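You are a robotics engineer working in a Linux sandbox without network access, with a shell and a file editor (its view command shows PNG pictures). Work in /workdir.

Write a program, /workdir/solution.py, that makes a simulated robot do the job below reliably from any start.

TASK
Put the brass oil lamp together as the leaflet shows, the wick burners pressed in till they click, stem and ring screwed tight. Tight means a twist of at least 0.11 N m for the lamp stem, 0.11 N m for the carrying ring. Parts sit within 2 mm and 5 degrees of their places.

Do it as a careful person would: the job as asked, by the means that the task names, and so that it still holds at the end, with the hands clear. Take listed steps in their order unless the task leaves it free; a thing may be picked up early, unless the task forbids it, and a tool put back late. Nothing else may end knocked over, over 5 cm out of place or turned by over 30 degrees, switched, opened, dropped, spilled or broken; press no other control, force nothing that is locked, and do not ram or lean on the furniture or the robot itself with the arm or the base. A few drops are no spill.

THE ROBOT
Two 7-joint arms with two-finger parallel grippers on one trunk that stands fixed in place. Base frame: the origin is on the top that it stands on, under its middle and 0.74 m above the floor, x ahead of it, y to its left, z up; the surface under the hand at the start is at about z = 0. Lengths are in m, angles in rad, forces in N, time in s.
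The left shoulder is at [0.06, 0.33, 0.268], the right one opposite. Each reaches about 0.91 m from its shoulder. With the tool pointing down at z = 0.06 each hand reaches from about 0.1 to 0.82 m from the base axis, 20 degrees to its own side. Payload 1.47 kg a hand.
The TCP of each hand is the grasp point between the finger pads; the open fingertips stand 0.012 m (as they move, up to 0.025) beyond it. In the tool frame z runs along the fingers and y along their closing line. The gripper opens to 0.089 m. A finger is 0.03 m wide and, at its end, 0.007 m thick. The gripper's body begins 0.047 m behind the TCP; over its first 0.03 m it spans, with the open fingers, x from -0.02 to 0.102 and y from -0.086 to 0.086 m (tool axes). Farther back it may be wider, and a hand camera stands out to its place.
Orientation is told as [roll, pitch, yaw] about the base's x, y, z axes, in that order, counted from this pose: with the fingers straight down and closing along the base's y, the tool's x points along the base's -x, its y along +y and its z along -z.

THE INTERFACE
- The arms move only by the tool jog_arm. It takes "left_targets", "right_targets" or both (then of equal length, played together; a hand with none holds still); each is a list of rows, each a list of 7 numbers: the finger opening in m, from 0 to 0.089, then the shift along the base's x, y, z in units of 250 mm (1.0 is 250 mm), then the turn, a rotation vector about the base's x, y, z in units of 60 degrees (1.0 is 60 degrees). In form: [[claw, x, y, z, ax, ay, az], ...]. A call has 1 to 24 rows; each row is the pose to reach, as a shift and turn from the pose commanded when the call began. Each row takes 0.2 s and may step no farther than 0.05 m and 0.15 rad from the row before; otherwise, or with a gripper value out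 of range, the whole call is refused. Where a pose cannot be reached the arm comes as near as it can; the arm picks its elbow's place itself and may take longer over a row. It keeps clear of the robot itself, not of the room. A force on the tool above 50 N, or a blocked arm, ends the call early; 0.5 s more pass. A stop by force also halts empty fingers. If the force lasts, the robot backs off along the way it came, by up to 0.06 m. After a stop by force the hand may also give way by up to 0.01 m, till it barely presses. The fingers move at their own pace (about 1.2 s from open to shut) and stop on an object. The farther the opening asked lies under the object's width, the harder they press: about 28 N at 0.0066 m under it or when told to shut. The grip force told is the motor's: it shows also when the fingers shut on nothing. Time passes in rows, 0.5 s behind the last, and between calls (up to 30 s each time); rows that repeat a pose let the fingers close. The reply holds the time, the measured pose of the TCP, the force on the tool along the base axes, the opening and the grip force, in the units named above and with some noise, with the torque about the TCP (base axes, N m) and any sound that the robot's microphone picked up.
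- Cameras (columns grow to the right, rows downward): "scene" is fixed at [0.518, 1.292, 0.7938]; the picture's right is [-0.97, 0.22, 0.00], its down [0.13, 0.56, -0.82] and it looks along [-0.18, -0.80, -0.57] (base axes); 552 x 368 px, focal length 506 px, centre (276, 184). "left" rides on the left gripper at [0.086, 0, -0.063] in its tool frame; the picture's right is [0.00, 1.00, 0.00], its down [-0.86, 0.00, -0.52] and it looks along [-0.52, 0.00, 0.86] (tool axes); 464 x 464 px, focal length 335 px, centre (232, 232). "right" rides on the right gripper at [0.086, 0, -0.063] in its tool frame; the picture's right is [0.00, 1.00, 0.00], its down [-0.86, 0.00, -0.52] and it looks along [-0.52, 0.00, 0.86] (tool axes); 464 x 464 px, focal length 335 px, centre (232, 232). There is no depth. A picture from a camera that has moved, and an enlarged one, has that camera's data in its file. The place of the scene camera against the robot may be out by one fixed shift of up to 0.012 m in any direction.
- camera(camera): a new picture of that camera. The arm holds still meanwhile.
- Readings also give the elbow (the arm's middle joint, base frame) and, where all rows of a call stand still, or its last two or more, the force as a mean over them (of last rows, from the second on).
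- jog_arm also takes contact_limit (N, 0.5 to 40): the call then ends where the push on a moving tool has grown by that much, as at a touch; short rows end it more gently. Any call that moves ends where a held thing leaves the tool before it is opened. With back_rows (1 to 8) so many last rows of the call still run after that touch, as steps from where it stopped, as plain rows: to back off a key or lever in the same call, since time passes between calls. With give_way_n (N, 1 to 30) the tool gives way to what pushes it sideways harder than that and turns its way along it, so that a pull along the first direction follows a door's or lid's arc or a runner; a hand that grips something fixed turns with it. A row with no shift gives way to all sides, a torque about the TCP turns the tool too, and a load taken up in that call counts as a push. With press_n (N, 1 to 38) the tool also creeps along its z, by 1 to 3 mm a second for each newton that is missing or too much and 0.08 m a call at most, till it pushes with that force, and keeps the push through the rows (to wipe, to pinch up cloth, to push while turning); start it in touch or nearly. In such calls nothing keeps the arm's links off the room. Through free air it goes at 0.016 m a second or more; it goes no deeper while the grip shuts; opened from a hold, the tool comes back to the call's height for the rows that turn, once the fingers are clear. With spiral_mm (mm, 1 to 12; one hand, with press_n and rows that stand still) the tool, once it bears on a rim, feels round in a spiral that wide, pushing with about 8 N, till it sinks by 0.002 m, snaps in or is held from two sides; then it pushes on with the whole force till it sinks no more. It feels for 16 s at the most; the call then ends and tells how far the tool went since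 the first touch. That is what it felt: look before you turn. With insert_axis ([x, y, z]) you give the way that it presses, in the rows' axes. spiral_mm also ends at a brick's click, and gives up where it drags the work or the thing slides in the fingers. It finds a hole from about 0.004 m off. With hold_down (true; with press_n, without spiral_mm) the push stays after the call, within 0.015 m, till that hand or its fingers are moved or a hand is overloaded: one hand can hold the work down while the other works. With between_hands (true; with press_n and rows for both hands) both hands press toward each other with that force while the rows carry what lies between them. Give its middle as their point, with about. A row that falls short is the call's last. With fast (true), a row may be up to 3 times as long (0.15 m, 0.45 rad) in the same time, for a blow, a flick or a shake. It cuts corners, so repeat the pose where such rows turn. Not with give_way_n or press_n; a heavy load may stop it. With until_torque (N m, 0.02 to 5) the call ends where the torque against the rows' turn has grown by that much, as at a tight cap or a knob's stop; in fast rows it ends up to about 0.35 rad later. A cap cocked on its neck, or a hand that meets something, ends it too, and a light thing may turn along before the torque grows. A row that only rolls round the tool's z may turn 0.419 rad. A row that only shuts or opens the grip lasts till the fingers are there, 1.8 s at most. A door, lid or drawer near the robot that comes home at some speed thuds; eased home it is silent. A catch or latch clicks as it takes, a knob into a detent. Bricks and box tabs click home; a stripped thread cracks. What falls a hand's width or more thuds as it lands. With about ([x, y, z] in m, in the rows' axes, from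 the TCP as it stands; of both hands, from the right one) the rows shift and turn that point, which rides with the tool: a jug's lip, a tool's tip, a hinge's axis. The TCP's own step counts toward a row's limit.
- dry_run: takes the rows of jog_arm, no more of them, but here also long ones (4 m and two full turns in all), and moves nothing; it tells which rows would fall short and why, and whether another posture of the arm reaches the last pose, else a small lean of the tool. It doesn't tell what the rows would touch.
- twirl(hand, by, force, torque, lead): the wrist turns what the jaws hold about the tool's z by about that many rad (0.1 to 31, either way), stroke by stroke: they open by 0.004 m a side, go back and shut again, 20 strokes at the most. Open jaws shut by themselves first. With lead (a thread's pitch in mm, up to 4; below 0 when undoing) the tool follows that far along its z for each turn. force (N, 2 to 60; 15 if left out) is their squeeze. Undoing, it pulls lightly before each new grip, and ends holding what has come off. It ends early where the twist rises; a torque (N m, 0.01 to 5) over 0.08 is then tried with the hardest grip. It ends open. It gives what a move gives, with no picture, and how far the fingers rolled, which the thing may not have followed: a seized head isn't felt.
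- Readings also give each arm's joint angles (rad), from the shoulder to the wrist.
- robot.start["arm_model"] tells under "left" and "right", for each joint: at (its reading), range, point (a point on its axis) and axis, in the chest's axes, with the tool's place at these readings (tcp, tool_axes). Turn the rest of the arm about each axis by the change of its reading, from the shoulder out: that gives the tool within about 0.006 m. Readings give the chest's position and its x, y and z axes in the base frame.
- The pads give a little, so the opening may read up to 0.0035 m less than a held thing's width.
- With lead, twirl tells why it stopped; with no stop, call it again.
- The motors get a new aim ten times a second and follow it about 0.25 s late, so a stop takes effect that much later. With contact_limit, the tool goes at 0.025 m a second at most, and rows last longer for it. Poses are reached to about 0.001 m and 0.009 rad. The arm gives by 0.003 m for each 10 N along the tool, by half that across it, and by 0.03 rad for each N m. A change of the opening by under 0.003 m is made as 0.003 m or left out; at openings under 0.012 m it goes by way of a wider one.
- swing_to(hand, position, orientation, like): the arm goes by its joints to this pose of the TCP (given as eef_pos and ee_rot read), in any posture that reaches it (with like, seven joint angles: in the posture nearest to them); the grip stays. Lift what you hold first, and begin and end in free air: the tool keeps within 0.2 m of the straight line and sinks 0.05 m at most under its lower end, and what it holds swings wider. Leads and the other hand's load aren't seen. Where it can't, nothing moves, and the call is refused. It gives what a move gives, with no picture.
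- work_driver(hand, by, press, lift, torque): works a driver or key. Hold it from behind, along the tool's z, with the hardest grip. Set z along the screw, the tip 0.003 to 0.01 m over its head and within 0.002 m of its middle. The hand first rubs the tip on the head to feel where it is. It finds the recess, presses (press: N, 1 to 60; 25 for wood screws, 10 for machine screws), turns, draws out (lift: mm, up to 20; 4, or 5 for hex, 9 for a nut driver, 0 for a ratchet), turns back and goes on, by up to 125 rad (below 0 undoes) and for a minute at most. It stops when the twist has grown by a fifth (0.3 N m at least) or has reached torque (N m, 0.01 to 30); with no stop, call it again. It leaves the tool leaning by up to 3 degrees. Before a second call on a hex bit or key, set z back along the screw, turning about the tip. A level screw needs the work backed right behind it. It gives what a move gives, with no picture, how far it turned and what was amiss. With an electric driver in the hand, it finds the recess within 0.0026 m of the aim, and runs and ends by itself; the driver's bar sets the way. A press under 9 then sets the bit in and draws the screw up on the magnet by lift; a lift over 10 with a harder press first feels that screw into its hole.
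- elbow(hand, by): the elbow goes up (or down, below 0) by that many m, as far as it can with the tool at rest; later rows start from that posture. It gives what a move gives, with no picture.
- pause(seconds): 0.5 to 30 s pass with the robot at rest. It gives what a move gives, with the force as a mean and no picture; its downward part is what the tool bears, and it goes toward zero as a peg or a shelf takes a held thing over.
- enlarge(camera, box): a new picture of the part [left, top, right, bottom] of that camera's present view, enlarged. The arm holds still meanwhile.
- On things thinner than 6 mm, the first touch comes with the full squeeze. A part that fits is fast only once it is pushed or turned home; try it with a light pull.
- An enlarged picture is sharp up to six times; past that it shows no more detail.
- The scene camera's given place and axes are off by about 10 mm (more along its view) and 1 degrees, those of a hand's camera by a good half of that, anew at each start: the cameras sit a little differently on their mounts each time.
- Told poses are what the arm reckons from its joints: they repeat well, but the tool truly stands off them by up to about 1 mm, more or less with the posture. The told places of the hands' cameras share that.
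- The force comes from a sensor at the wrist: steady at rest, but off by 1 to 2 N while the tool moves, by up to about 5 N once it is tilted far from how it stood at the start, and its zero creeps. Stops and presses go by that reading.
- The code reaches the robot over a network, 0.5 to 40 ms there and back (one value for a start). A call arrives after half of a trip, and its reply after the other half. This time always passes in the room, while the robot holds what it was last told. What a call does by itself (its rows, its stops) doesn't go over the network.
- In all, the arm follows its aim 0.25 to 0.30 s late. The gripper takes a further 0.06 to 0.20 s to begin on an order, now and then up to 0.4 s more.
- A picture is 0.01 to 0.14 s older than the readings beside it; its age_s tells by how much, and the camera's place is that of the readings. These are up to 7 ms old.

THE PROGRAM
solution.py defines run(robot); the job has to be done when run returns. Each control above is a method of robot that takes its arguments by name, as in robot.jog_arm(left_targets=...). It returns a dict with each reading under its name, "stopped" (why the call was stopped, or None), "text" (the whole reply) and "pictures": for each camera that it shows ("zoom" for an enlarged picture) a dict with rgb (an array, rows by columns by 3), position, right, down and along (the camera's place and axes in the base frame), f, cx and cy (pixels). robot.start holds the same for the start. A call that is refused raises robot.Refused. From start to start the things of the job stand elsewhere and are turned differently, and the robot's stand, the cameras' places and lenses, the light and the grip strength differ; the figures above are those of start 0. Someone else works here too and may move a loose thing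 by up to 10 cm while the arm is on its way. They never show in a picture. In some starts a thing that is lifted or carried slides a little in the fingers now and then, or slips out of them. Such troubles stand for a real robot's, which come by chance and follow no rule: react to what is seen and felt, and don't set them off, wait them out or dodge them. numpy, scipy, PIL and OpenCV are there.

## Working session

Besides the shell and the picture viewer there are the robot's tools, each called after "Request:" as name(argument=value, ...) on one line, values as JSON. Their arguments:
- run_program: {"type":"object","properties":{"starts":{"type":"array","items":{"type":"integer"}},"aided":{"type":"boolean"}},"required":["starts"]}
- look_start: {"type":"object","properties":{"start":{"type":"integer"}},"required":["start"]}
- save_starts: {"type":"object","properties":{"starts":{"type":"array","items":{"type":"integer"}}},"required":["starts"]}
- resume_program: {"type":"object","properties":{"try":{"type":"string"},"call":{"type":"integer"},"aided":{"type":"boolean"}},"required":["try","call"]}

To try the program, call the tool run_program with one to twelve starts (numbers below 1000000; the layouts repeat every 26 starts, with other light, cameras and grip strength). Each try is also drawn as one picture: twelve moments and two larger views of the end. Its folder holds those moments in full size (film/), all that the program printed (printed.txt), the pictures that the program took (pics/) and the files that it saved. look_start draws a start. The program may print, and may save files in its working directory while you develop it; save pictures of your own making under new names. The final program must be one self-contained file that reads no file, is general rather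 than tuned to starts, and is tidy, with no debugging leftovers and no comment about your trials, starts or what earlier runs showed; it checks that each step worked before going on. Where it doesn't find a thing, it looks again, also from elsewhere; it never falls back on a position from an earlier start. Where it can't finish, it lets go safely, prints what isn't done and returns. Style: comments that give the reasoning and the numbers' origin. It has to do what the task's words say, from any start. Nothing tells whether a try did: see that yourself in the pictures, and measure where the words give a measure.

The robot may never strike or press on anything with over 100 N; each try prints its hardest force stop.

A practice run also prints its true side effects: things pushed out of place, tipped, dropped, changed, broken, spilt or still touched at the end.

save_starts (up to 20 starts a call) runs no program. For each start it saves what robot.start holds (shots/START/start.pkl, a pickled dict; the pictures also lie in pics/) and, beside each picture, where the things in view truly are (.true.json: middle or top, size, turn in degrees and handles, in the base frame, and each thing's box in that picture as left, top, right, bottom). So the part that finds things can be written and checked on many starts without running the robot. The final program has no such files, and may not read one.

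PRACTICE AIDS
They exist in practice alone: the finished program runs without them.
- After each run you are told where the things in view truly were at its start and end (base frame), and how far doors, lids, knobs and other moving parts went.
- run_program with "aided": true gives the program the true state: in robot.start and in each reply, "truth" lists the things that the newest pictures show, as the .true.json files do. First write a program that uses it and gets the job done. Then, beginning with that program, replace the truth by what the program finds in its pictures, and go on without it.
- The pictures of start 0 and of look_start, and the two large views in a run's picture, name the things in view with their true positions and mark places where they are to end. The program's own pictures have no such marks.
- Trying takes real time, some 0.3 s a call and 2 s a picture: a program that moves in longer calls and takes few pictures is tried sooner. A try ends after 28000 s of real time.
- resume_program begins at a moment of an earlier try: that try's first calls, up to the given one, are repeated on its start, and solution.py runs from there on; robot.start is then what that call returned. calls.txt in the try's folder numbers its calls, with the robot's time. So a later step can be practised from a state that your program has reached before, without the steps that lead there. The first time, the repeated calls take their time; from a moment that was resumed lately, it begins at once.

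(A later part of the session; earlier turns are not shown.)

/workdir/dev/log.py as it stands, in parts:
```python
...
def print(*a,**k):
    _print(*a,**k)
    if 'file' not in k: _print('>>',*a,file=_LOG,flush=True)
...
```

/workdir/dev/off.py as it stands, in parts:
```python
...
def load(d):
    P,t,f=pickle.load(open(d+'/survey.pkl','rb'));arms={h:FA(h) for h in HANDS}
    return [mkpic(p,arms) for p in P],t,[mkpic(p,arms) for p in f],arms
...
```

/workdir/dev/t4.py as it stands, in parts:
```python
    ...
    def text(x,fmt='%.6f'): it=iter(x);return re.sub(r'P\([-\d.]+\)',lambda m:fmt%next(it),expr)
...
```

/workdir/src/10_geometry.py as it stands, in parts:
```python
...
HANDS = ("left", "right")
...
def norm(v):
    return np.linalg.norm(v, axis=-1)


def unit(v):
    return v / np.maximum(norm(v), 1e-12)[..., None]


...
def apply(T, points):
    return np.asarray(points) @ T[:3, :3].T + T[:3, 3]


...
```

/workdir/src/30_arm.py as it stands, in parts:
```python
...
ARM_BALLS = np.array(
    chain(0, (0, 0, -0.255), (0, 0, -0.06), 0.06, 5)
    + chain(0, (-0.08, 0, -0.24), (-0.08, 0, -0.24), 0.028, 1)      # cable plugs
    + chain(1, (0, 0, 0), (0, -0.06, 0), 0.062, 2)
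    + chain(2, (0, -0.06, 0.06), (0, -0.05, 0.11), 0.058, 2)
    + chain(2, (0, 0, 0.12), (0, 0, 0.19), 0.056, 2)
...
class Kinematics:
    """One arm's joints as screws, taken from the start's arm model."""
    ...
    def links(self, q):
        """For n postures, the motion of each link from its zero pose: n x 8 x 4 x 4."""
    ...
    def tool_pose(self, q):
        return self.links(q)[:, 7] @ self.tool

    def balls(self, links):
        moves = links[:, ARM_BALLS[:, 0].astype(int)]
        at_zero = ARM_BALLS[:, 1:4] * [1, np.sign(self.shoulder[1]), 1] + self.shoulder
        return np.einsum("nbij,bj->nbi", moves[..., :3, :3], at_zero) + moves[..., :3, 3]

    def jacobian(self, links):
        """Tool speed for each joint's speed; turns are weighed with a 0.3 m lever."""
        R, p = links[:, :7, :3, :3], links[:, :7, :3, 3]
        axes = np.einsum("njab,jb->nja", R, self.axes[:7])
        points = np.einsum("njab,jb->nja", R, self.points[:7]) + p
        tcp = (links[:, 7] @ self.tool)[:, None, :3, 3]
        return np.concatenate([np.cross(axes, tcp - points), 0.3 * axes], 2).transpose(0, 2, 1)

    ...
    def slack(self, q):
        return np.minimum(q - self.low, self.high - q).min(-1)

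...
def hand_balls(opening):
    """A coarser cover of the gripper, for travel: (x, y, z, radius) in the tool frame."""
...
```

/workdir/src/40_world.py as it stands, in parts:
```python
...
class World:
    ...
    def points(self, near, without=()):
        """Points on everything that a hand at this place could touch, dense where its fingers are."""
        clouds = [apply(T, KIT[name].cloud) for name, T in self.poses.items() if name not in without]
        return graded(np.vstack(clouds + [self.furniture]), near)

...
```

```bash
cd /workdir && export OMP_NUM_THREADS=1 OPENBLAS_NUM_THREADS=1; cat src/*.py > /tmp/S.py; cat > dev/sw.py <<'E'
import sys,pickle,glob;sys.path.insert(0,'/tmp')
from S import *
np.set_printoptions(precision=2,suppress=True,linewidth=220)
rows=[]
for f in sorted(glob.glob('/workdir/runs/%s*/swings.pkl'%sys.argv[1])):
    m,ch,SW=pickle.load(open(f,'rb'))
    K={h:Kinematics(m[h],np.array(ch)) for h in HANDS}
    for s in SW:
        if s['control']!='swing_to':continue
        k=s['k']=K[s['hand']];s['ok']=K['left' if s['hand']=='right' else 'right'];s['run']=f.split('/')[-2]
        s['dq']=np.abs(s['q1']-s['like']).max() if s['q1'] is not None else 9
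        rows.append(s)
E
cat > /tmp/a.py <<'E'
exec(open('/workdir/dev/sw.py').read())
print(K['left'].low,K['left'].high,K['right'].low,K['right'].high)
print(len(rows),np.histogram([s['dq'] for s in rows],[0,.01,.03,.06,.1,.15,.3,.6,1,8,10])[0])
for s in [s for s in rows if s['dq']>0.15][:60]:
    k=s['k'];path=np.linspace(s['q0'],s['like'],15);p=k.tool_pose(path)[:,:3,3]
    print(s['hand'][0],s['q0'],s['like'],(s['q1']-s['like']) if s['q1'] is not None else s['why'][30:70],'sl%.2f'%k.slack(s['like']),'dev%.2f'%norm(p-np.linspace(p[0],p[-1],15)).max(),'dt%.1f'%s.get('dt',0))
E
python3 /tmp/a.py 024
```

```text
[-3.05 -2.02 -3.05 -0.05 -3.05 -1.66 -3.05] [3.05 2.06 3.05 3.16 3.05 3.11 3.05] [-3.05 -2.02 -3.05 -0.05 -3.05 -1.66 -3.05] [3.05 2.06 3.05 3.16 3.05 3.11 3.05]
1055 [229 334 250 147  31  16  14   4  21   9]
r [ 0.53 -0.07  0.2   1.56  0.02  1.65  1.24] [ 0.67 -0.07  0.07  1.56  0.    1.65  2.5 ] [-0.19 -0.01  0.18  0.01  0.01 -0.   -0.02] sl0.55 dev0.00 dt2.3
r [ 2.2  -1.13 -0.81  2.54 -1.36  1.18 -2.05] [ 2.16 -1.92 -0.17  2.3  -0.69  1.53 -0.47] [-1.73  0.83 -0.33 -0.01  1.45  0.07 -1.38] sl0.10 dev0.05 dt3.3
l [ 0.07 -0.79  0.71  1.7   0.55  2.02  2.43] [ 1.33 -0.03  0.03  1.4   0.06  1.69 -0.57] [-0.17 -0.01  0.16  0.    0.01 -0.   -0.01] sl1.42 dev0.08 dt4.1
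l [ 2.2  -0.98 -0.34  2.17 -0.26  1.99 -2.69] [ 0.17  0.07 -0.06  1.44  0.47  1.78  1.3 ] [ 0.19  0.01 -0.2  -0.    0.02  0.01 -0.01] sl1.33 dev0.13 dt5.2
l [ 1.24 -0.74 -0.5   2.25 -0.53  1.53 -1.78] [ 0.99 -1.53  0.21  2.07 -0.08  2.28 -2.48] [-3.04  0.53 -0.46 -0.04  0.18  0.14  3.22] sl0.50 dev0.06 dt4.5
l [-0.24 -0.4  -0.06  2.21  0.41  2.1   0.55] [ 0.76 -1.03 -0.    1.88 -0.03  2.31 -0.62]  it found no way there; nothing moved sl0.80 dev0.04 dt0.0
l [-0.69 -0.67  0.36  2.2   0.25  1.56  2.19] [ 1.27 -1.17 -0.1   1.97 -0.24  2.38 -1.08] [-0.92  0.05  0.07  0.04  0.09 -0.16 -0.81] sl0.73 dev0.12 dt5.3
l [ 1.32 -0.17  0.05  2.   -0.92  1.17 -1.57] [ 0.13 -0.02 -0.04  1.3   0.03  1.92  0.5 ] [ 0.32 -0.   -0.32  0.   -0.01 -0.    0.  ] sl1.19 dev0.08 dt3.1
r [ 0.95  0.44 -0.07  1.11  0.51  1.49  1.78] [ 1.39 -0.04  0.05  1.76 -0.01  1.62 -0.06] [-0.24  0.    0.24 -0.    0.01  0.   -0.  ] sl1.40 dev0.03 dt2.9
r [-0.27 -0.9   0.6   1.92  0.55  2.19  0.18] [-0.02 -1.49 -0.03  2.31  0.29  2.19 -1.02] [-1.61  0.13 -0.02 -0.11 -0.22  0.38 -1.73] sl0.53 dev0.02 dt4.0
r [ 1.38 -0.96 -0.09  2.48 -0.49  1.08 -2.43] [ 1.38 -1.43  0.37  2.43 -0.2   1.9  -2.02] [ 0.76  0.25 -0.13 -0.05 -0.2   0.23  0.63] sl0.59 dev0.02 dt1.9
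l [ 1.78  0.08 -0.48  1.78 -0.13  1.85 -0.29] [ 0.62  0.01  0.63  1.51  0.04  1.91 -2.98] [ 0.61 -0.   -0.61  0.    0.   -0.   -0.  ] sl0.07 dev0.01 dt3.8
r [ 1.49 -1.28 -0.4   2.32 -0.81  1.87 -2.06] [ 2.11 -1.25 -0.57  1.95 -0.69  2.08 -2.04] [-0.37  0.22 -0.04  0.04  0.19 -0.22 -0.28] sl0.77 dev0.00 dt1.2
l [ 1.07 -0.33 -0.56  1.84  0.28  1.6   1.52] [-0.14 -0.07 -0.04  1.51  0.07  1.76 -2.24] [ 0.22 -0.   -0.21 -0.   -0.01  0.    0.01] sl0.81 dev0.03 dt4.9
l [ 0.51 -0.62  0.61  2.1   0.32  1.68 -0.19] [ 1.09 -1.03  0.2   1.87  0.06  1.8  -1.42] [-1.08  1.93  2.85 -0.13 -0.85  0.62  1.26] sl0.99 dev0.03 dt4.9
r [ 2.72 -0.57 -1.17  1.75 -0.73  1.73  2.  ] [ 0.78  0.02 -0.05  1.41  0.18  1.74 -1.73] [ 0.27  0.01 -0.28 -0.01  0.01  0.01 -0.  ] sl1.33 dev0.08 dt4.9
l [ 0.4  -0.55  1.58  1.24 -0.44 -0.35 -1.82] [ 0.13 -1.12  0.36  1.04 -0.34  0.32 -2.74] [ 0.21  0.11  0.23 -0.06 -0.59  0.14  0.26] sl0.32 dev0.15 dt2.1
l [ 0.23 -0.76  0.35  1.66  0.3   0.98  0.37] [ 0.05 -1.19 -0.22  2.31  0.99  0.77  0.9 ] [-0.95  0.15  0.14 -0.05  0.57  0.76 -0.2 ] sl0.84 dev0.02 dt2.2
r [ 0.49 -0.9  -0.56  2.44  0.19  1.34  1.82] [ 0.23 -1.51 -0.17  2.3   0.41  2.11  2.16] [-1.39  0.3   0.03 -0.15 -0.12  0.54 -1.41] sl0.52 dev0.04 dt2.6
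l [ 1.87 -1.09 -0.6   2.32 -1.02  1.73 -1.73] [ 1.36 -1.46  0.04  1.52 -0.44  1.86 -1.42] [-1.35  0.58 -0.84 -0.05  1.21  0.23 -1.08] sl0.57 dev0.08 dt2.9
l [-0.3  -0.09 -0.05  1.39  0.01  1.86  0.98] [-0.2  -1.09  0.34  1.9   0.42  2.25  2.46] [ 0.46  0.13 -0.04  0.04 -0.12 -0.14  0.36] sl0.59 dev0.06 dt2.8
r [ 1.35  0.44 -0.56  1.48  0.79  1.59  1.04] [ 1.28 -1.48 -0.05  2.21  0.06  2.36 -0.98] [-1.57  0.14 -0.05  0.   -0.12 -0.   -1.66] sl0.55 dev0.15 dt5.1
l [-0.    0.02  0.71  1.92  0.81  1.24  1.4 ] [-0.28 -0.    0.02  1.77  0.62  1.61  1.1 ] [-0.17  0.    0.17 -0.    0.    0.    0.  ] sl1.39 dev0.06 dt2.4
l [-0.45  0.    0.19  1.77  0.62  1.61  1.1 ] [-0.56 -0.02 -0.67  1.63  0.42  1.99  0.8 ] [-0.34  0.01  0.33 -0.01  0.    0.01 -0.  ] sl1.12 dev0.05 dt2.4
l [ 1.62 -0.77 -0.05  2.24 -0.3   1.15 -2.65] [ 1.61 -1.42 -0.17  2.01 -0.15  2.56 -1.94] [-3.04  0.3   0.34  0.13  0.21 -0.46  3.5 ] sl0.55 dev0.03 dt5.4
l [ 1.34 -0.86 -0.2   1.7  -0.2   1.52 -1.86] [ 0.58 -1.14 -0.13  1.49 -0.13  1.54 -1.09] [-0.5   0.11 -0.18 -0.02  0.49  0.06 -0.35] sl0.89 dev0.04 dt2.2
r [ 2.54 -1.19 -0.44  2.24 -0.34  2.22 -2.65] [ 2.37 -1.44  0.03  2.21 -0.06  2.37 -1.66] [-3.19  0.11 -0.05  0.04  0.13 -0.14  3.17] sl0.58 dev0.01 dt5.7
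l [-0.89 -0.17 -0.01  1.82  0.11  1.88 -0.48] [-2.27 -0.02 -0.01  2.07  0.22  1.88  0.27] [ 0.18 -0.   -0.18  0.   -0.   -0.    0.01] sl0.78 dev0.07 dt2.2
r [ 0.17 -0.68  0.35  2.09  0.64  1.33  2.47] [-0.32 -1.59  0.74  2.75  1.25  1.18  2.52] [ 0.26  0.21 -0.04  0.03 -0.2  -0.29  0.12] sl0.40 dev0.05 dt1.7
r [ 1.3  -0.51 -0.05  2.15 -0.28  1.   -2.65] [ 0.38  0.05  0.68  1.69 -0.36  1.5  -2.59] [ 0.14 -0.01 -0.15  0.01  0.01 -0.01 -0.01] sl0.47 dev0.01 dt1.8
l [-0.34 -0.41  0.42  1.95  0.54  1.61  1.49] [ 1.05 -0.    0.06  1.92 -0.14  0.96 -2.67] [-0.34  0.    0.34 -0.   -0.    0.    0.  ] sl0.38 dev0.06 dt5.4
l [ 0.19 -0.57  0.17  1.98  0.01  1.58 -1.97] [-0.39 -1.14 -0.03  2.04  0.18  2.2  -1.29]  it found no way there; nothing moved sl0.88 dev0.05 dt0.0
l [-0.1  -0.86  0.07  2.01  0.09  1.89 -1.63] [-0.39 -1.14 -0.03  2.04  0.18  2.2  -1.29]  it found no way there; nothing moved sl0.88 dev0.01 dt0.0
l [-0.1  -0.86  0.07  2.01  0.09  1.89 -1.63] [ 1.43  0.08 -0.03  1.18 -0.15  1.75  0.81] [-0.2  -0.    0.22  0.01 -0.02 -0.    0.01] sl1.23 dev0.12 dt4.3
l [ 0.63 -0.15 -0.    1.22  0.06  2.25  0.69] [ 0.03  0.03 -0.05  1.39  0.08  1.78  0.96] [ 0.25  0.   -0.26 -0.    0.01  0.   -0.01] sl1.32 dev0.03 dt2.2
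l [ 0.07 -0.11  0.1   1.87  0.84  1.73  1.18] [ 0.27 -1.68  0.44  2.55  0.79  1.83  2.68] [ 0.45  0.21  0.02  0.05 -0.22 -0.3   0.31] sl0.34 dev0.10 dt2.9
l [-0.88 -1.12  0.1   2.5  -0.83  1.85  0.51] [ 0.43 -1.47 -0.4   2.42 -0.59  1.67 -0.77] [-0.57  0.2   0.06  0.05  0.35 -0.23 -0.43] sl0.55 dev0.04 dt2.7
l [ 1.28  0.49 -0.05  1.19 -0.03  1.93 -0.12] [ 1.15 -1.48 -0.23  2.3  -0.45  2.09 -2.66] [-0.45  0.1  -0.01  0.04  0.13 -0.16 -0.37] sl0.39 dev0.14 dt4.0
l [ 0.1  -0.21 -0.    2.24  0.71  1.38  1.08] [ 0.91 -0.99  0.21  1.73  0.12  1.23 -0.53] [-3.51  0.22 -0.27 -0.1  -2.08  1.33  0.79] sl1.03 dev0.11 dt5.9
r [-0.44 -0.78  0.39  1.45 -0.18  1.1   1.58] [ 0.02 -1.07  0.97  2.23  0.63 -0.75  1.92] : it found no way there; nothing moved sl0.91 dev0.14 dt0.0
r [-0.44 -0.78  0.39  1.45 -0.18  1.1   1.58] [-0.21 -0.92  0.68  1.84  0.23  0.17  1.75] [ 1.62  0.93 -0.38 -0.72  1.21 -1.33 -2.28] sl1.10 dev0.04 dt4.1
r [ 1.42  0.01  0.3   1.12  1.43 -1.16 -0.53] [ 0.72 -0.53  0.63  1.67  1.03 -0.95  0.69] [ 0.54  0.15 -0.22 -0.06 -0.14 -0.21 -0.23] sl0.70 dev0.05 dt1.9
r [ 1.25 -0.38  0.41  1.62  0.89 -1.16  0.46] [ 0.02 -1.07  0.97  2.23  0.63 -0.75  1.92] [ 0.3   0.42  0.09 -0.1   0.13 -0.29 -0.56] sl0.91 dev0.12 dt1.7
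r [ 1.4  -0.55 -0.49  2.2  -0.25  2.04  0.  ] [ 1.47 -1.4   0.27  2.01 -0.23  2.51 -1.09] [ 1.56  0.4  -0.11 -0.    0.45  0.02  1.91] sl0.60 dev0.06 dt2.8
r [-0.67 -1.    0.29  2.14  0.26  1.98  2.55] [-0.7  -1.53  0.05  1.97  0.83  2.59  2.18] [-1.96  0.34 -0.36  0.03 -1.64 -0.14 -3.38] sl0.50 dev0.03 dt5.0
l [-0.12 -0.16 -0.52  1.67  0.22  1.81  0.99] [ 0.72 -0.1   0.02  1.8  -0.06  2.33 -0.08] [-0.15 -0.    0.15  0.   -0.   -0.   -0.02] sl0.78 dev0.07 dt2.0
l [ 0.28 -0.61  0.14  2.51  0.74  0.85  1.96] [-0.88 -1.23  0.08  2.19  0.31  1.87  2.62] [ 1.4   0.48 -0.21 -0.27  2.54 -3.52 -2.09] sl0.44 dev0.08 dt3.8
l [-0.26 -0.37 -0.42  1.71  1.47  0.35  0.35] [-1.07  0.03 -0.69  1.5   0.12  2.38  0.15] [ 0.18  0.01 -0.19 -0.    0.01  0.   -0.01] sl0.73 dev0.15 dt3.0
l [ 0.41 -0.81 -0.3   2.22  0.02  1.89 -0.22] [ 1.34 -1.36 -0.01  2.23 -0.44  2.35 -1.47] [-1.27  0.47  0.01 -0.1   3.37 -4.01  2.13] sl0.67 dev0.04 dt6.6
r [ 0.79 -0.21  0.01  1.98 -0.13  1.17 -2.6 ] [ 0.92 -1.53 -0.01  2.46 -0.06  2.07  0.31] : it found no way there; nothing moved sl0.49 dev0.06 dt0.0
r [ 0.84 -0.87  0.01  2.22 -0.09  1.62 -1.15] [ 0.92 -1.53 -0.01  2.46 -0.06  2.07  0.31] : it found no way there; nothing moved sl0.49 dev0.02 dt0.0
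l [ 0.11 -0.53  0.01  2.18  0.07  1.4  -0.59] [-0.12 -1.41 -0.01  1.79  0.33  1.42  0.53] [-1.84  0.7  -0.63 -0.12  1.55  1.37 -0.6 ] sl0.61 dev0.09 dt3.2
r [ 0.68 -0.21 -0.18  2.06  0.27  1.72  0.63] [ 0.47 -1.52  0.26  2.46  0.54  1.82  2.67] [ 0.41  0.1  -0.02  0.03 -0.19 -0.17  0.31] sl0.39 dev0.06 dt3.4
r [ 0.93  0.01  0.06  1.76 -0.53  1.83 -0.88] [ 1.37 -1.17  0.05  2.01  0.02  2.31 -1.37] : it found no way there; nothing moved sl0.80 dev0.07 dt0.0
r [ 1.16 -0.58  0.05  1.89 -0.26  2.07 -1.12] [ 1.37 -1.17  0.05  2.01  0.02  2.31 -1.37] : it found no way there; nothing moved sl0.80 dev0.02 dt0.0
r [ 0.66 -0.44  0.07  2.24 -0.22  1.28 -1.75] [-0.5   0.02 -0.06  1.36  0.4   1.91  1.25] [ 0.24  0.   -0.24 -0.01  0.01  0.01 -0.01] sl1.20 dev0.05 dt4.1
r [-0.52 -0.72  0.57  2.14  0.17  1.52  1.07] [ 0.2  -0.03  0.04  1.39  0.06  1.8  -1.73] [-0.18 -0.    0.18  0.    0.01 -0.   -0.  ] sl1.31 dev0.03 dt3.9
r [ 1.12 -0.43 -0.6   1.72 -0.18  1.58 -0.31] [ 0.73 -1.32  0.07  2.27  0.06  1.99  0.12] [ 1.12  0.03 -0.1  -0.02 -0.31  0.1   0.93] sl0.70 dev0.04 dt2.3
l [-0.2  -1.07 -0.17  2.02 -0.04  2.11  2.16] [-0.29 -1.48 -0.46  2.47  0.25  1.97  1.89] [-0.33  0.16  0.04 -0.02  0.08  0.1  -0.3 ] sl0.55 dev0.01 dt2.2
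r [ 1.89 -0.38 -0.28  1.93 -0.17  1.66 -0.73] [ 1.73 -1.51  0.09  1.96  0.04  1.67  0.37] : it found no way there; nothing moved sl0.51 dev0.06 dt0.0
```

```bash
cd /workdir && export OMP_NUM_THREADS=1 OPENBLAS_NUM_THREADS=1; cat > /tmp/a.py <<'E'
exec(open('/workdir/dev/sw.py').read())
from PIL import Image,ImageDraw
def pts(k,q):
    L=k.links(q)[0];return np.array([apply(L[i],k.points[i]) for i in range(7)])
im=Image.new('RGB',(1500,1000),'white');d=ImageDraw.Draw(im)
for s in rows:
    k=s['k'];P=pts(k,s['like']);sg=np.sign(k.shoulder[1])
    s['bad']=s['q1'] is None or norm(pts(k,s['q1'])[3]-P[3])>0.03 or s['dq']>1
    s['P']=P*(1,sg,1)
for s in sorted(rows,key=lambda s:s['bad']):
    e=s['P'][3];w=s['P'][5];c='red' if s['bad'] else 'blue'
    for (ox,oy),(a,b) in zip(((250,450),(750,450),(1100,450),(150,850),(650,950),(1200,950)),((e[0],e[1]),(e[0],e[2]),(e[1],e[2]),(w[0],w[1]),(w[0],w[2]),(w[1],w[2]))):
        d.ellipse((ox+a*550-2,oy-b*550-2,ox+a*550+2,oy-b*550+2),fill=c)
im.save('/tmp/m.png')
good=np.array([s['P'][3] for s in rows if not s['bad']]);print(good[np.argsort(good[:,0])[:12]].round(3).tolist())
for s in sorted([s for s in rows if s['bad']],key=lambda s:s['P'][3,0]): print(s['hand'][0],s['P'][3].round(3).tolist(),s['like'],None if s['q1'] is None else pts(s['k'],s['q1'])[3].round(3).tolist())
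E
python3 /tmp/a.py 024
```

```text
[[-0.213, 0.324, 0.388], [-0.203, 0.316, 0.406], [-0.202, 0.234, 0.373], [-0.2, 0.403, 0.394], [-0.199, 0.29, 0.408], [-0.198, 0.28, 0.408], [-0.195, 0.373, 0.415], [-0.194, 0.333, 0.423], [-0.193, 0.314, 0.424], [-0.19, 0.472, 0.345], [-0.19, 0.414, 0.406], [-0.187, 0.373, 0.428]]
l [-0.232, 0.386, 0.283] [ 0.27 -1.68  0.44  2.55  0.79  1.83  2.68] [-0.171, 0.502, 0.343]
r [-0.228, 0.326, 0.344] [-0.02 -1.49 -0.03  2.31  0.29  2.19 -1.02] [0.072, -0.054, 0.38]
l [-0.222, 0.271, 0.342] [-0.29 -1.48 -0.46  2.47  0.25  1.97  1.89] [-0.174, 0.191, 0.389]
r [-0.222, 0.263, 0.338] [-0.23 -1.51  0.04  2.61  0.39  1.52  2.59] [-0.046, -0.52, 0.471]
l [-0.219, 0.297, 0.366] [-0.12 -1.41 -0.01  1.79  0.33  1.42  0.53] [0.091, 0.17, 0.517]
r [-0.219, 0.405, 0.339] [ 0.23 -1.51 -0.17  2.3   0.41  2.11  2.16] [-0.05, -0.1, 0.422]
r [-0.208, 0.204, 0.302] [-0.32 -1.59  0.74  2.75  1.25  1.18  2.52] [-0.217, -0.279, 0.365]
r [-0.205, 0.448, 0.334] [ 0.47 -1.52  0.26  2.46  0.54  1.82  2.67] [-0.131, -0.538, 0.363]
l [-0.193, 0.468, 0.345] [ 0.43 -1.47 -0.4   2.42 -0.59  1.67 -0.77] [-0.205, 0.311, 0.403]
l [-0.192, 0.354, 0.424] [ 0.05 -1.19 -0.22  2.31  0.99  0.77  0.9 ] [-0.084, 0.155, 0.461]
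l [-0.183, 0.343, 0.439] [ 0.13 -1.12  0.36  1.04 -0.34  0.32 -2.74] [-0.163, 0.377, 0.46]
r [-0.183, 0.292, 0.435] [ 0.02 -1.07  0.97  2.23  0.63 -0.75  1.92] None
r [-0.183, 0.292, 0.435] [ 0.02 -1.07  0.97  2.23  0.63 -0.75  1.92] [-0.102, -0.336, 0.517]
l [-0.169, 0.266, 0.447] [-0.2  -1.09  0.34  1.9   0.42  2.25  2.46] [-0.149, 0.37, 0.476]
l [-0.168, 0.239, 0.437] [-0.39 -1.14 -0.03  2.04  0.18  2.2  -1.29] None
l [-0.168, 0.239, 0.437] [-0.39 -1.14 -0.03  2.04  0.18  2.2  -1.29] None
r [-0.16, 0.141, 0.334] [-0.7  -1.53  0.05  1.97  0.83  2.59  2.18] [0.276, -0.199, 0.425]
r [-0.145, 0.508, 0.391] [ 0.73 -1.32  0.07  2.27  0.06  1.99  0.12] [0.136, -0.586, 0.399]
r [-0.143, 0.137, 0.369] [-0.86 -1.37 -0.58  2.56  0.23  1.73  1.81] [-0.107, -0.117, 0.393]
l [-0.141, 0.47, 0.438] [ 0.58 -1.14 -0.13  1.49 -0.13  1.54 -1.09] [-0.164, 0.365, 0.461]
r [-0.138, 0.255, 0.477] [-0.21 -0.92  0.68  1.84  0.23  0.17  1.75] [0.053, -0.276, 0.56]
r [-0.115, 0.562, 0.332] [ 0.92 -1.53 -0.01  2.46 -0.06  2.07  0.31] None
r [-0.115, 0.562, 0.332] [ 0.92 -1.53 -0.01  2.46 -0.06  2.07  0.31] None
l [-0.108, 0.567, 0.331] [ 0.99 -1.53  0.21  2.07 -0.08  2.28 -2.48] [0.15, 0.13, 0.469]
l [-0.103, 0.129, 0.415] [-0.88 -1.23  0.08  2.19  0.31  1.87  2.62] [-0.078, 0.417, 0.517]
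l [-0.103, 0.484, 0.464] [ 0.76 -1.03 -0.    1.88 -0.03  2.31 -0.62] None
l [-0.082, 0.495, 0.471] [ 0.91 -0.99  0.21  1.73  0.12  1.23 -0.53] [0.201, 0.241, 0.515]
r [-0.079, 0.537, 0.431] [ 0.97 -1.17 -0.06  1.71 -0.54  0.32  1.4 ] [-0.172, -0.383, 0.447]
l [-0.052, 0.525, 0.463] [ 1.09 -1.03  0.2   1.87  0.06  1.8  -1.42] [0.257, 0.323, 0.491]
l [-0.046, 0.597, 0.346] [ 1.15 -1.48 -0.23  2.3  -0.45  2.09 -2.66] [-0.145, 0.518, 0.375]
r [-0.044, 0.38, 0.542] [ 0.72 -0.53  0.63  1.67  1.03 -0.95  0.69] [0.02, -0.384, 0.558]
l [-0.027, 0.613, 0.301] [ 1.18 -1.61 -0.55  2.32 -0.76  2.28  1.38] [-0.053, 0.602, 0.316]
r [-0.019, 0.606, 0.347] [ 1.28 -1.48 -0.05  2.21  0.06  2.36 -0.98] [-0.203, -0.259, 0.388]
r [-0.012, 0.605, 0.357] [ 1.38 -1.43  0.37  2.43 -0.2   1.9  -2.02] [0.186, -0.549, 0.426]
l [-0.008, 0.57, 0.431] [ 1.27 -1.17 -0.1   1.97 -0.24  2.38 -1.08] [-0.164, 0.415, 0.444]
l [-0.003, 0.598, 0.381] [ 1.34 -1.36 -0.01  2.23 -0.44  2.35 -1.47] [-0.134, 0.344, 0.493]
l [-0.001, 0.609, 0.353] [ 1.36 -1.46  0.04  1.52 -0.44  1.86 -1.42] [-0.141, 0.371, 0.484]
r [0.007, 0.574, 0.431] [ 1.37 -1.17  0.05  2.01  0.02  2.31 -1.37] None
r [0.007, 0.574, 0.431] [ 1.37 -1.17  0.05  2.01  0.02  2.31 -1.37] None
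r [0.019, 0.608, 0.367] [ 1.47 -1.4   0.27  2.01 -0.23  2.51 -1.09] [0.277, -0.36, 0.469]
r [0.068, 0.542, 0.477] [ 1.62 -0.97  0.03  1.71 -1.49  0.01  1.57] [-0.114, -0.377, 0.505]
l [0.081, 0.611, 0.364] [ 1.61 -1.42 -0.17  2.01 -0.15  2.56 -1.94] [0.033, 0.091, 0.444]
r [0.101, 0.617, 0.337] [ 1.73 -1.51  0.09  1.96  0.04  1.67  0.37] None
r [0.113, 0.531, 0.481] [ 1.81 -0.95 -0.09  1.95 -0.07  1.67 -0.18] [0.057, -0.403, 0.557]
r [0.221, 0.542, 0.401] [ 2.11 -1.25 -0.57  1.95 -0.69  2.08 -2.04] [0.128, -0.551, 0.456]
r [0.23, 0.568, 0.215] [ 2.16 -1.92 -0.17  2.3  -0.69  1.53 -0.47] [-0.148, -0.452, 0.443]
r [0.262, 0.529, 0.358] [ 2.37 -1.44  0.03  2.21 -0.06  2.37 -1.66] [-0.127, -0.132, 0.388]
```

View /tmp/m.png

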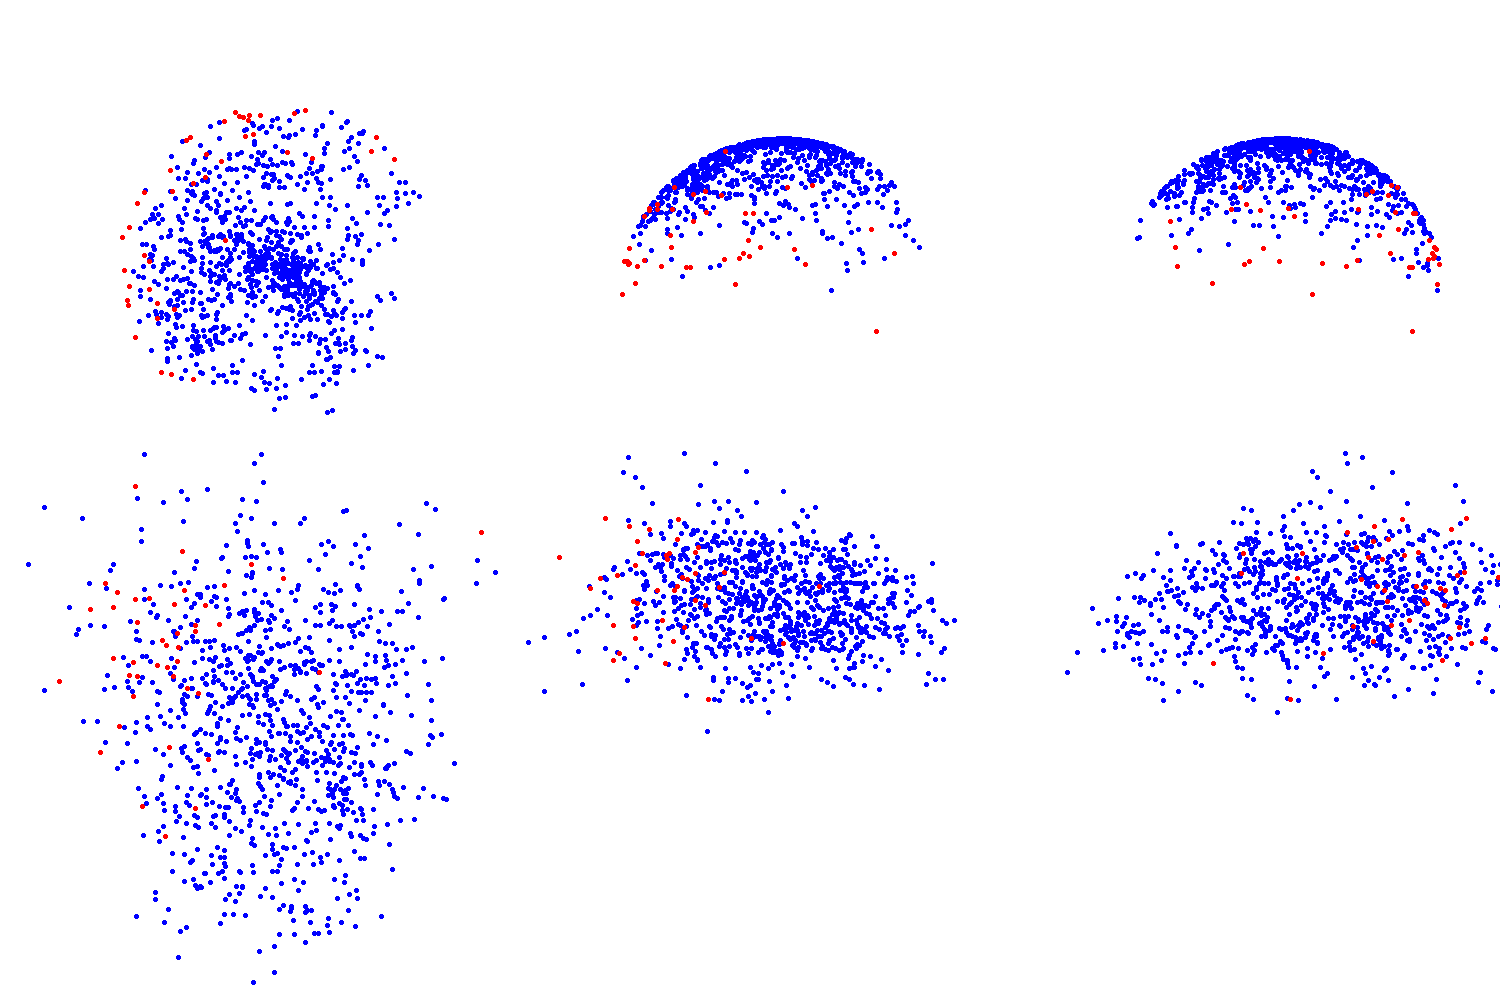

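```bash
cd /workdir && export OMP_NUM_THREADS=1 OPENBLAS_NUM_THREADS=1; cat >> dev/sw.py <<'E'
from PIL import Image,ImageDraw
def pts(k,q):
    L=k.links(q)[0];return np.array([apply(L[i],k.points[i]) for i in range(8)])
for s in rows:
    k=s['k'];P=pts(k,s['like']);s['sg']=sg=np.sign(k.shoulder[1])
    s['bad']=s['q1'] is None or norm(pts(k,s['q1'])[3]-P[3])>0.03 or s['dq']>1
    s['P']=P*(1,sg,1);s['T']=k.tool_pose(s['like'])[0]
    U,sv,V=np.linalg.svd(k.jacobian(k.links(s['like']))[0]);s['null']=V[-1];s['sv']=sv[-1]
def scat(fs,rs=None):
    rs=sorted(rs or rows,key=lambda s:s['bad'])
    im=Image.new('RGB',(1500,500*((len(fs)+2)//3)),'white');d=ImageDraw.Draw(im)
    for i,(n,f) in enumerate(fs.items()):
        v=np.array([f(s) for s in rs]);lo,hi=v.min(0),v.max(0);ox,oy=i%3*500,i//3*500
        d.rectangle((ox+10,oy+20,ox+490,oy+490),outline='gray');d.text((ox+10,oy+5),f'{n} x{lo[0]:.2f}..{hi[0]:.2f} y{lo[1]:.2f}..{hi[1]:.2f}',fill='black')
        for s,(a,b) in zip(rs,(v-lo)/(hi-lo)):
            x,y=ox+10+a*480,oy+490-b*470;d.ellipse((x-2,y-2,x+2,y+2),fill='red' if s['bad'] else 'blue')
    im.save('/tmp/m.png')
E
cat > /tmp/a.py <<'E'
exec(open('/workdir/dev/sw.py').read())
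def dev(s): return 0 if s['q1'] is None else np.clip((s['q1']-s['like'])@s['null'],-.4,.4)
def dz(s): return (pts(s['k'],s['like']+0.01*s['null'])[3,2]-s['P'][3,2])/0.01
scat({'tcp r,z':lambda s:(norm(s['P'][7,:2]-s['P'][0,:2]),s['P'][7,2]),'tcp x,y':lambda s:s['P'][7,:2],'q2,q3':lambda s:s['like'][1:3],
'q2, dq':lambda s:(s['like'][1],min(s['dq'],.5)),'wrist r,dq':lambda s:(norm(s['P'][5,:2]-s['P'][0,:2]),min(s['dq'],.5)),'null.(q0-like),dev':lambda s:(s['null']@(s['q0']-s['like']),dev(s))})
G=[s for s in rows if s['dq']<0.15]
for h in HANDS:
  g=[s for s in G if s['hand']==h]
  A=np.array([np.r_[s['null'],s['null']*s['like'],s['null']@s['q0']] for s in g]);b=np.array([dev(s) for s in g]);x=np.linalg.lstsq(A,b,rcond=None)[0];print(x*100,b.std(),(A@x-b).std())
E
python3 /tmp/a.py 024
```

```text
[ -6.28   0.37  -5.45 -58.34  -1.31  21.26   4.9   -6.4   -9.01  -4.56  25.41 -12.3  -12.46  -4.19   2.24] 0.05925292790431477 0.04431445445702947
[ -0.85  -0.93  -1.45   7.76  -1.34 -12.31   0.64  -7.05 -10.55  -4.26  -5.11  -1.4    4.16  -5.65   1.9 ] 0.06193303871687488 0.04540007318264657
```

View /tmp/m.png

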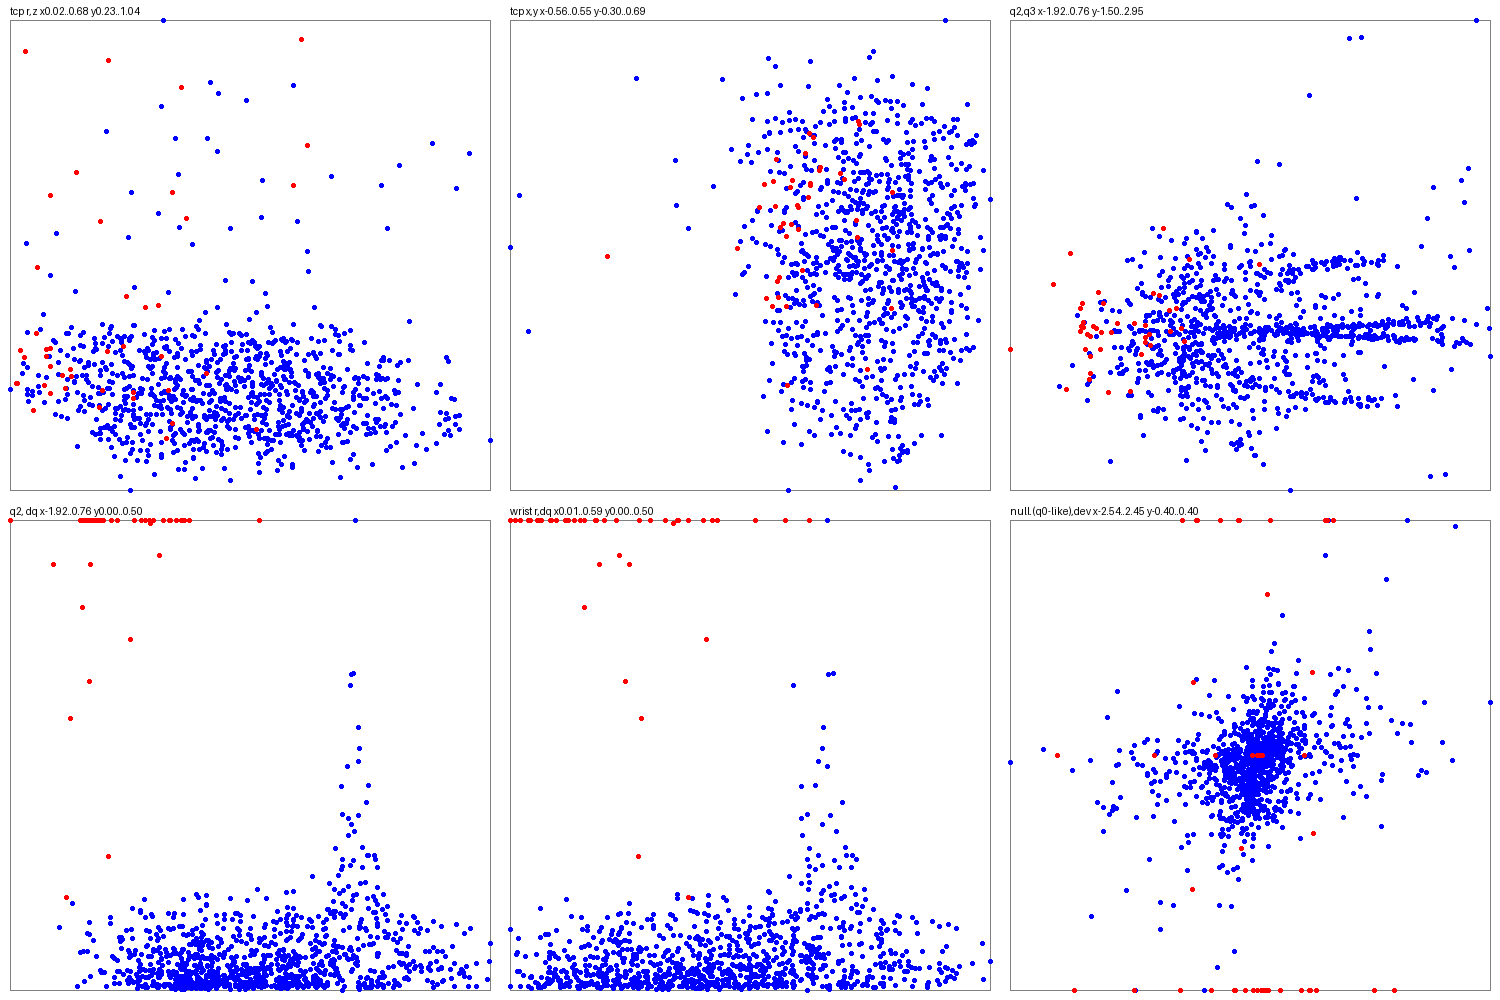

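```bash
cd /workdir && export OMP_NUM_THREADS=1 OPENBLAS_NUM_THREADS=1; cat > /tmp/a.py <<'E'
exec(open('/workdir/dev/sw.py').read())
def selfgap(k,q,w=0.089):
    L=k.links(q);a=k.balls(L)[0];hb=hand_balls(w);t=apply(L[0,7]@k.tool,hb[:,:3]);m=ARM_BALLS[:,0]<=2
    return (norm(t[:,None]-a[m])-hb[:,3:]-ARM_BALLS[m,4]).min()
R=[s for s in rows if s['like'][1]<-0.8]
for s in [s for s in rows if s['bad'] and s['q1'] is not None]:
    t=dict(s,like=s['q1'],bad=False,P=pts(s['k'],s['q1'])*(1,s['sg'],1));R.append(t) if t['like'][1]<-0.8 else 0
scat({'q2,selfgap':lambda s:(s['like'][1],selfgap(s['k'],s['like'])),'q2,q4':lambda s:s['like'][[1,3]],'q2,q6':lambda s:s['like'][[1,5]],'q2,q0_2':lambda s:(s['like'][1],s['q0'][1]),
'q2, sv':lambda s:(s['like'][1],s['sv']),'q2,wrist z':lambda s:(s['like'][1],s['P'][5,2])},R)
E
python3 /tmp/a.py 024
```

```text
(no output)
```

View /tmp/m.png

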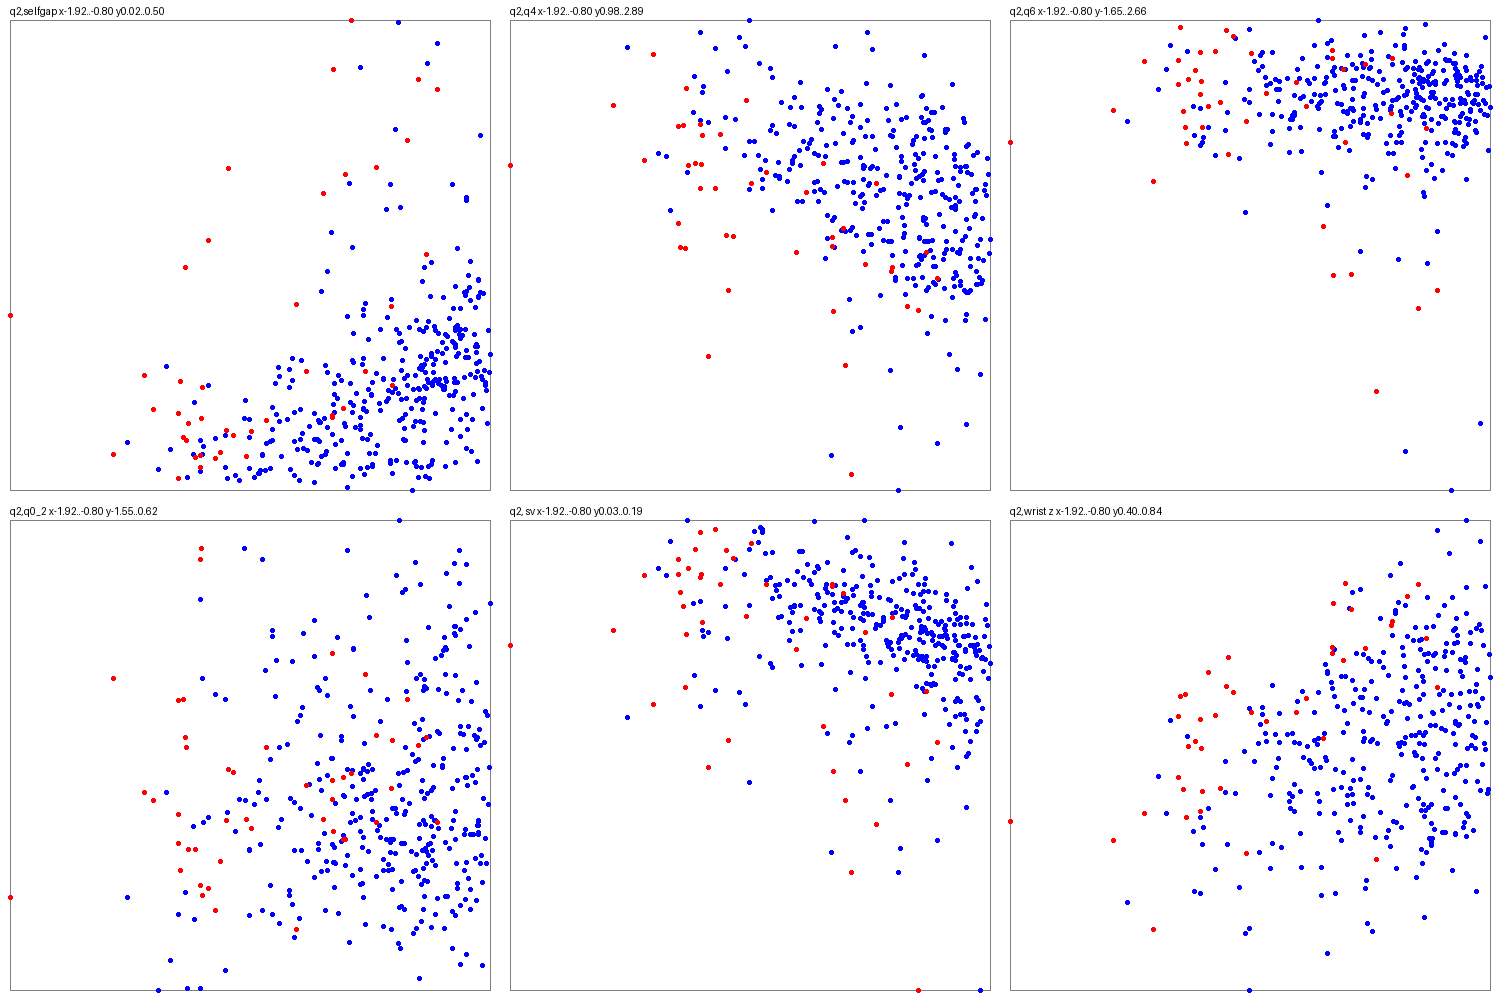

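```bash
cd /workdir && export OMP_NUM_THREADS=1 OPENBLAS_NUM_THREADS=1; cat > /tmp/a.py <<'E'
exec(open('/workdir/dev/sw.py').read())
print(K['left'].points,K['left'].axes)
def up(s,j):
    P=s['P'];u=unit(P[j]-P[0]);e=P[3]-P[0];return unit(e-u*(e@u))
R=[s for s in rows if s['like'][1]<-0.5]
def qq(s):
    q=s['like'].copy();q[[0,2,4,6]]*=1;return q
scat({'q2,up wrist':lambda s:(s['like'][1],up(s,5)[2]),'q2,up tcp':lambda s:(s['like'][1],up(s,7)[2]),'up wrist y,z':lambda s:up(s,5)[1:],'up wrist x,z':lambda s:up(s,5)[::2],
'q5,q7':lambda s:s['like'][[4,6]],'q1,q2':lambda s:s['like'][[0,1]]},R)
E
python3 /tmp/a.py 024
```

```text
[[ 0.06  0.33  0.27]
 [ 0.06  0.33  0.27]
 [ 0.06  0.33  0.56]
 [ 0.11  0.33  0.56]
 [ 0.04  0.33  0.9 ]
 [ 0.04  0.33  0.9 ]
 [-0.04  0.33  1.  ]
 [-0.04  0.33  1.15]] [[ 0.  0. -1.]
 [-0.  1.  0.]
 [-0. -0. -1.]
 [-0.  1. -0.]
 [-0. -0. -1.]
 [-0.  1.  0.]
 [ 0.  0. -1.]
 [-1.  0. -0.]
 [-0. -1. -0.]
 [-0. -0.  1.]]
```

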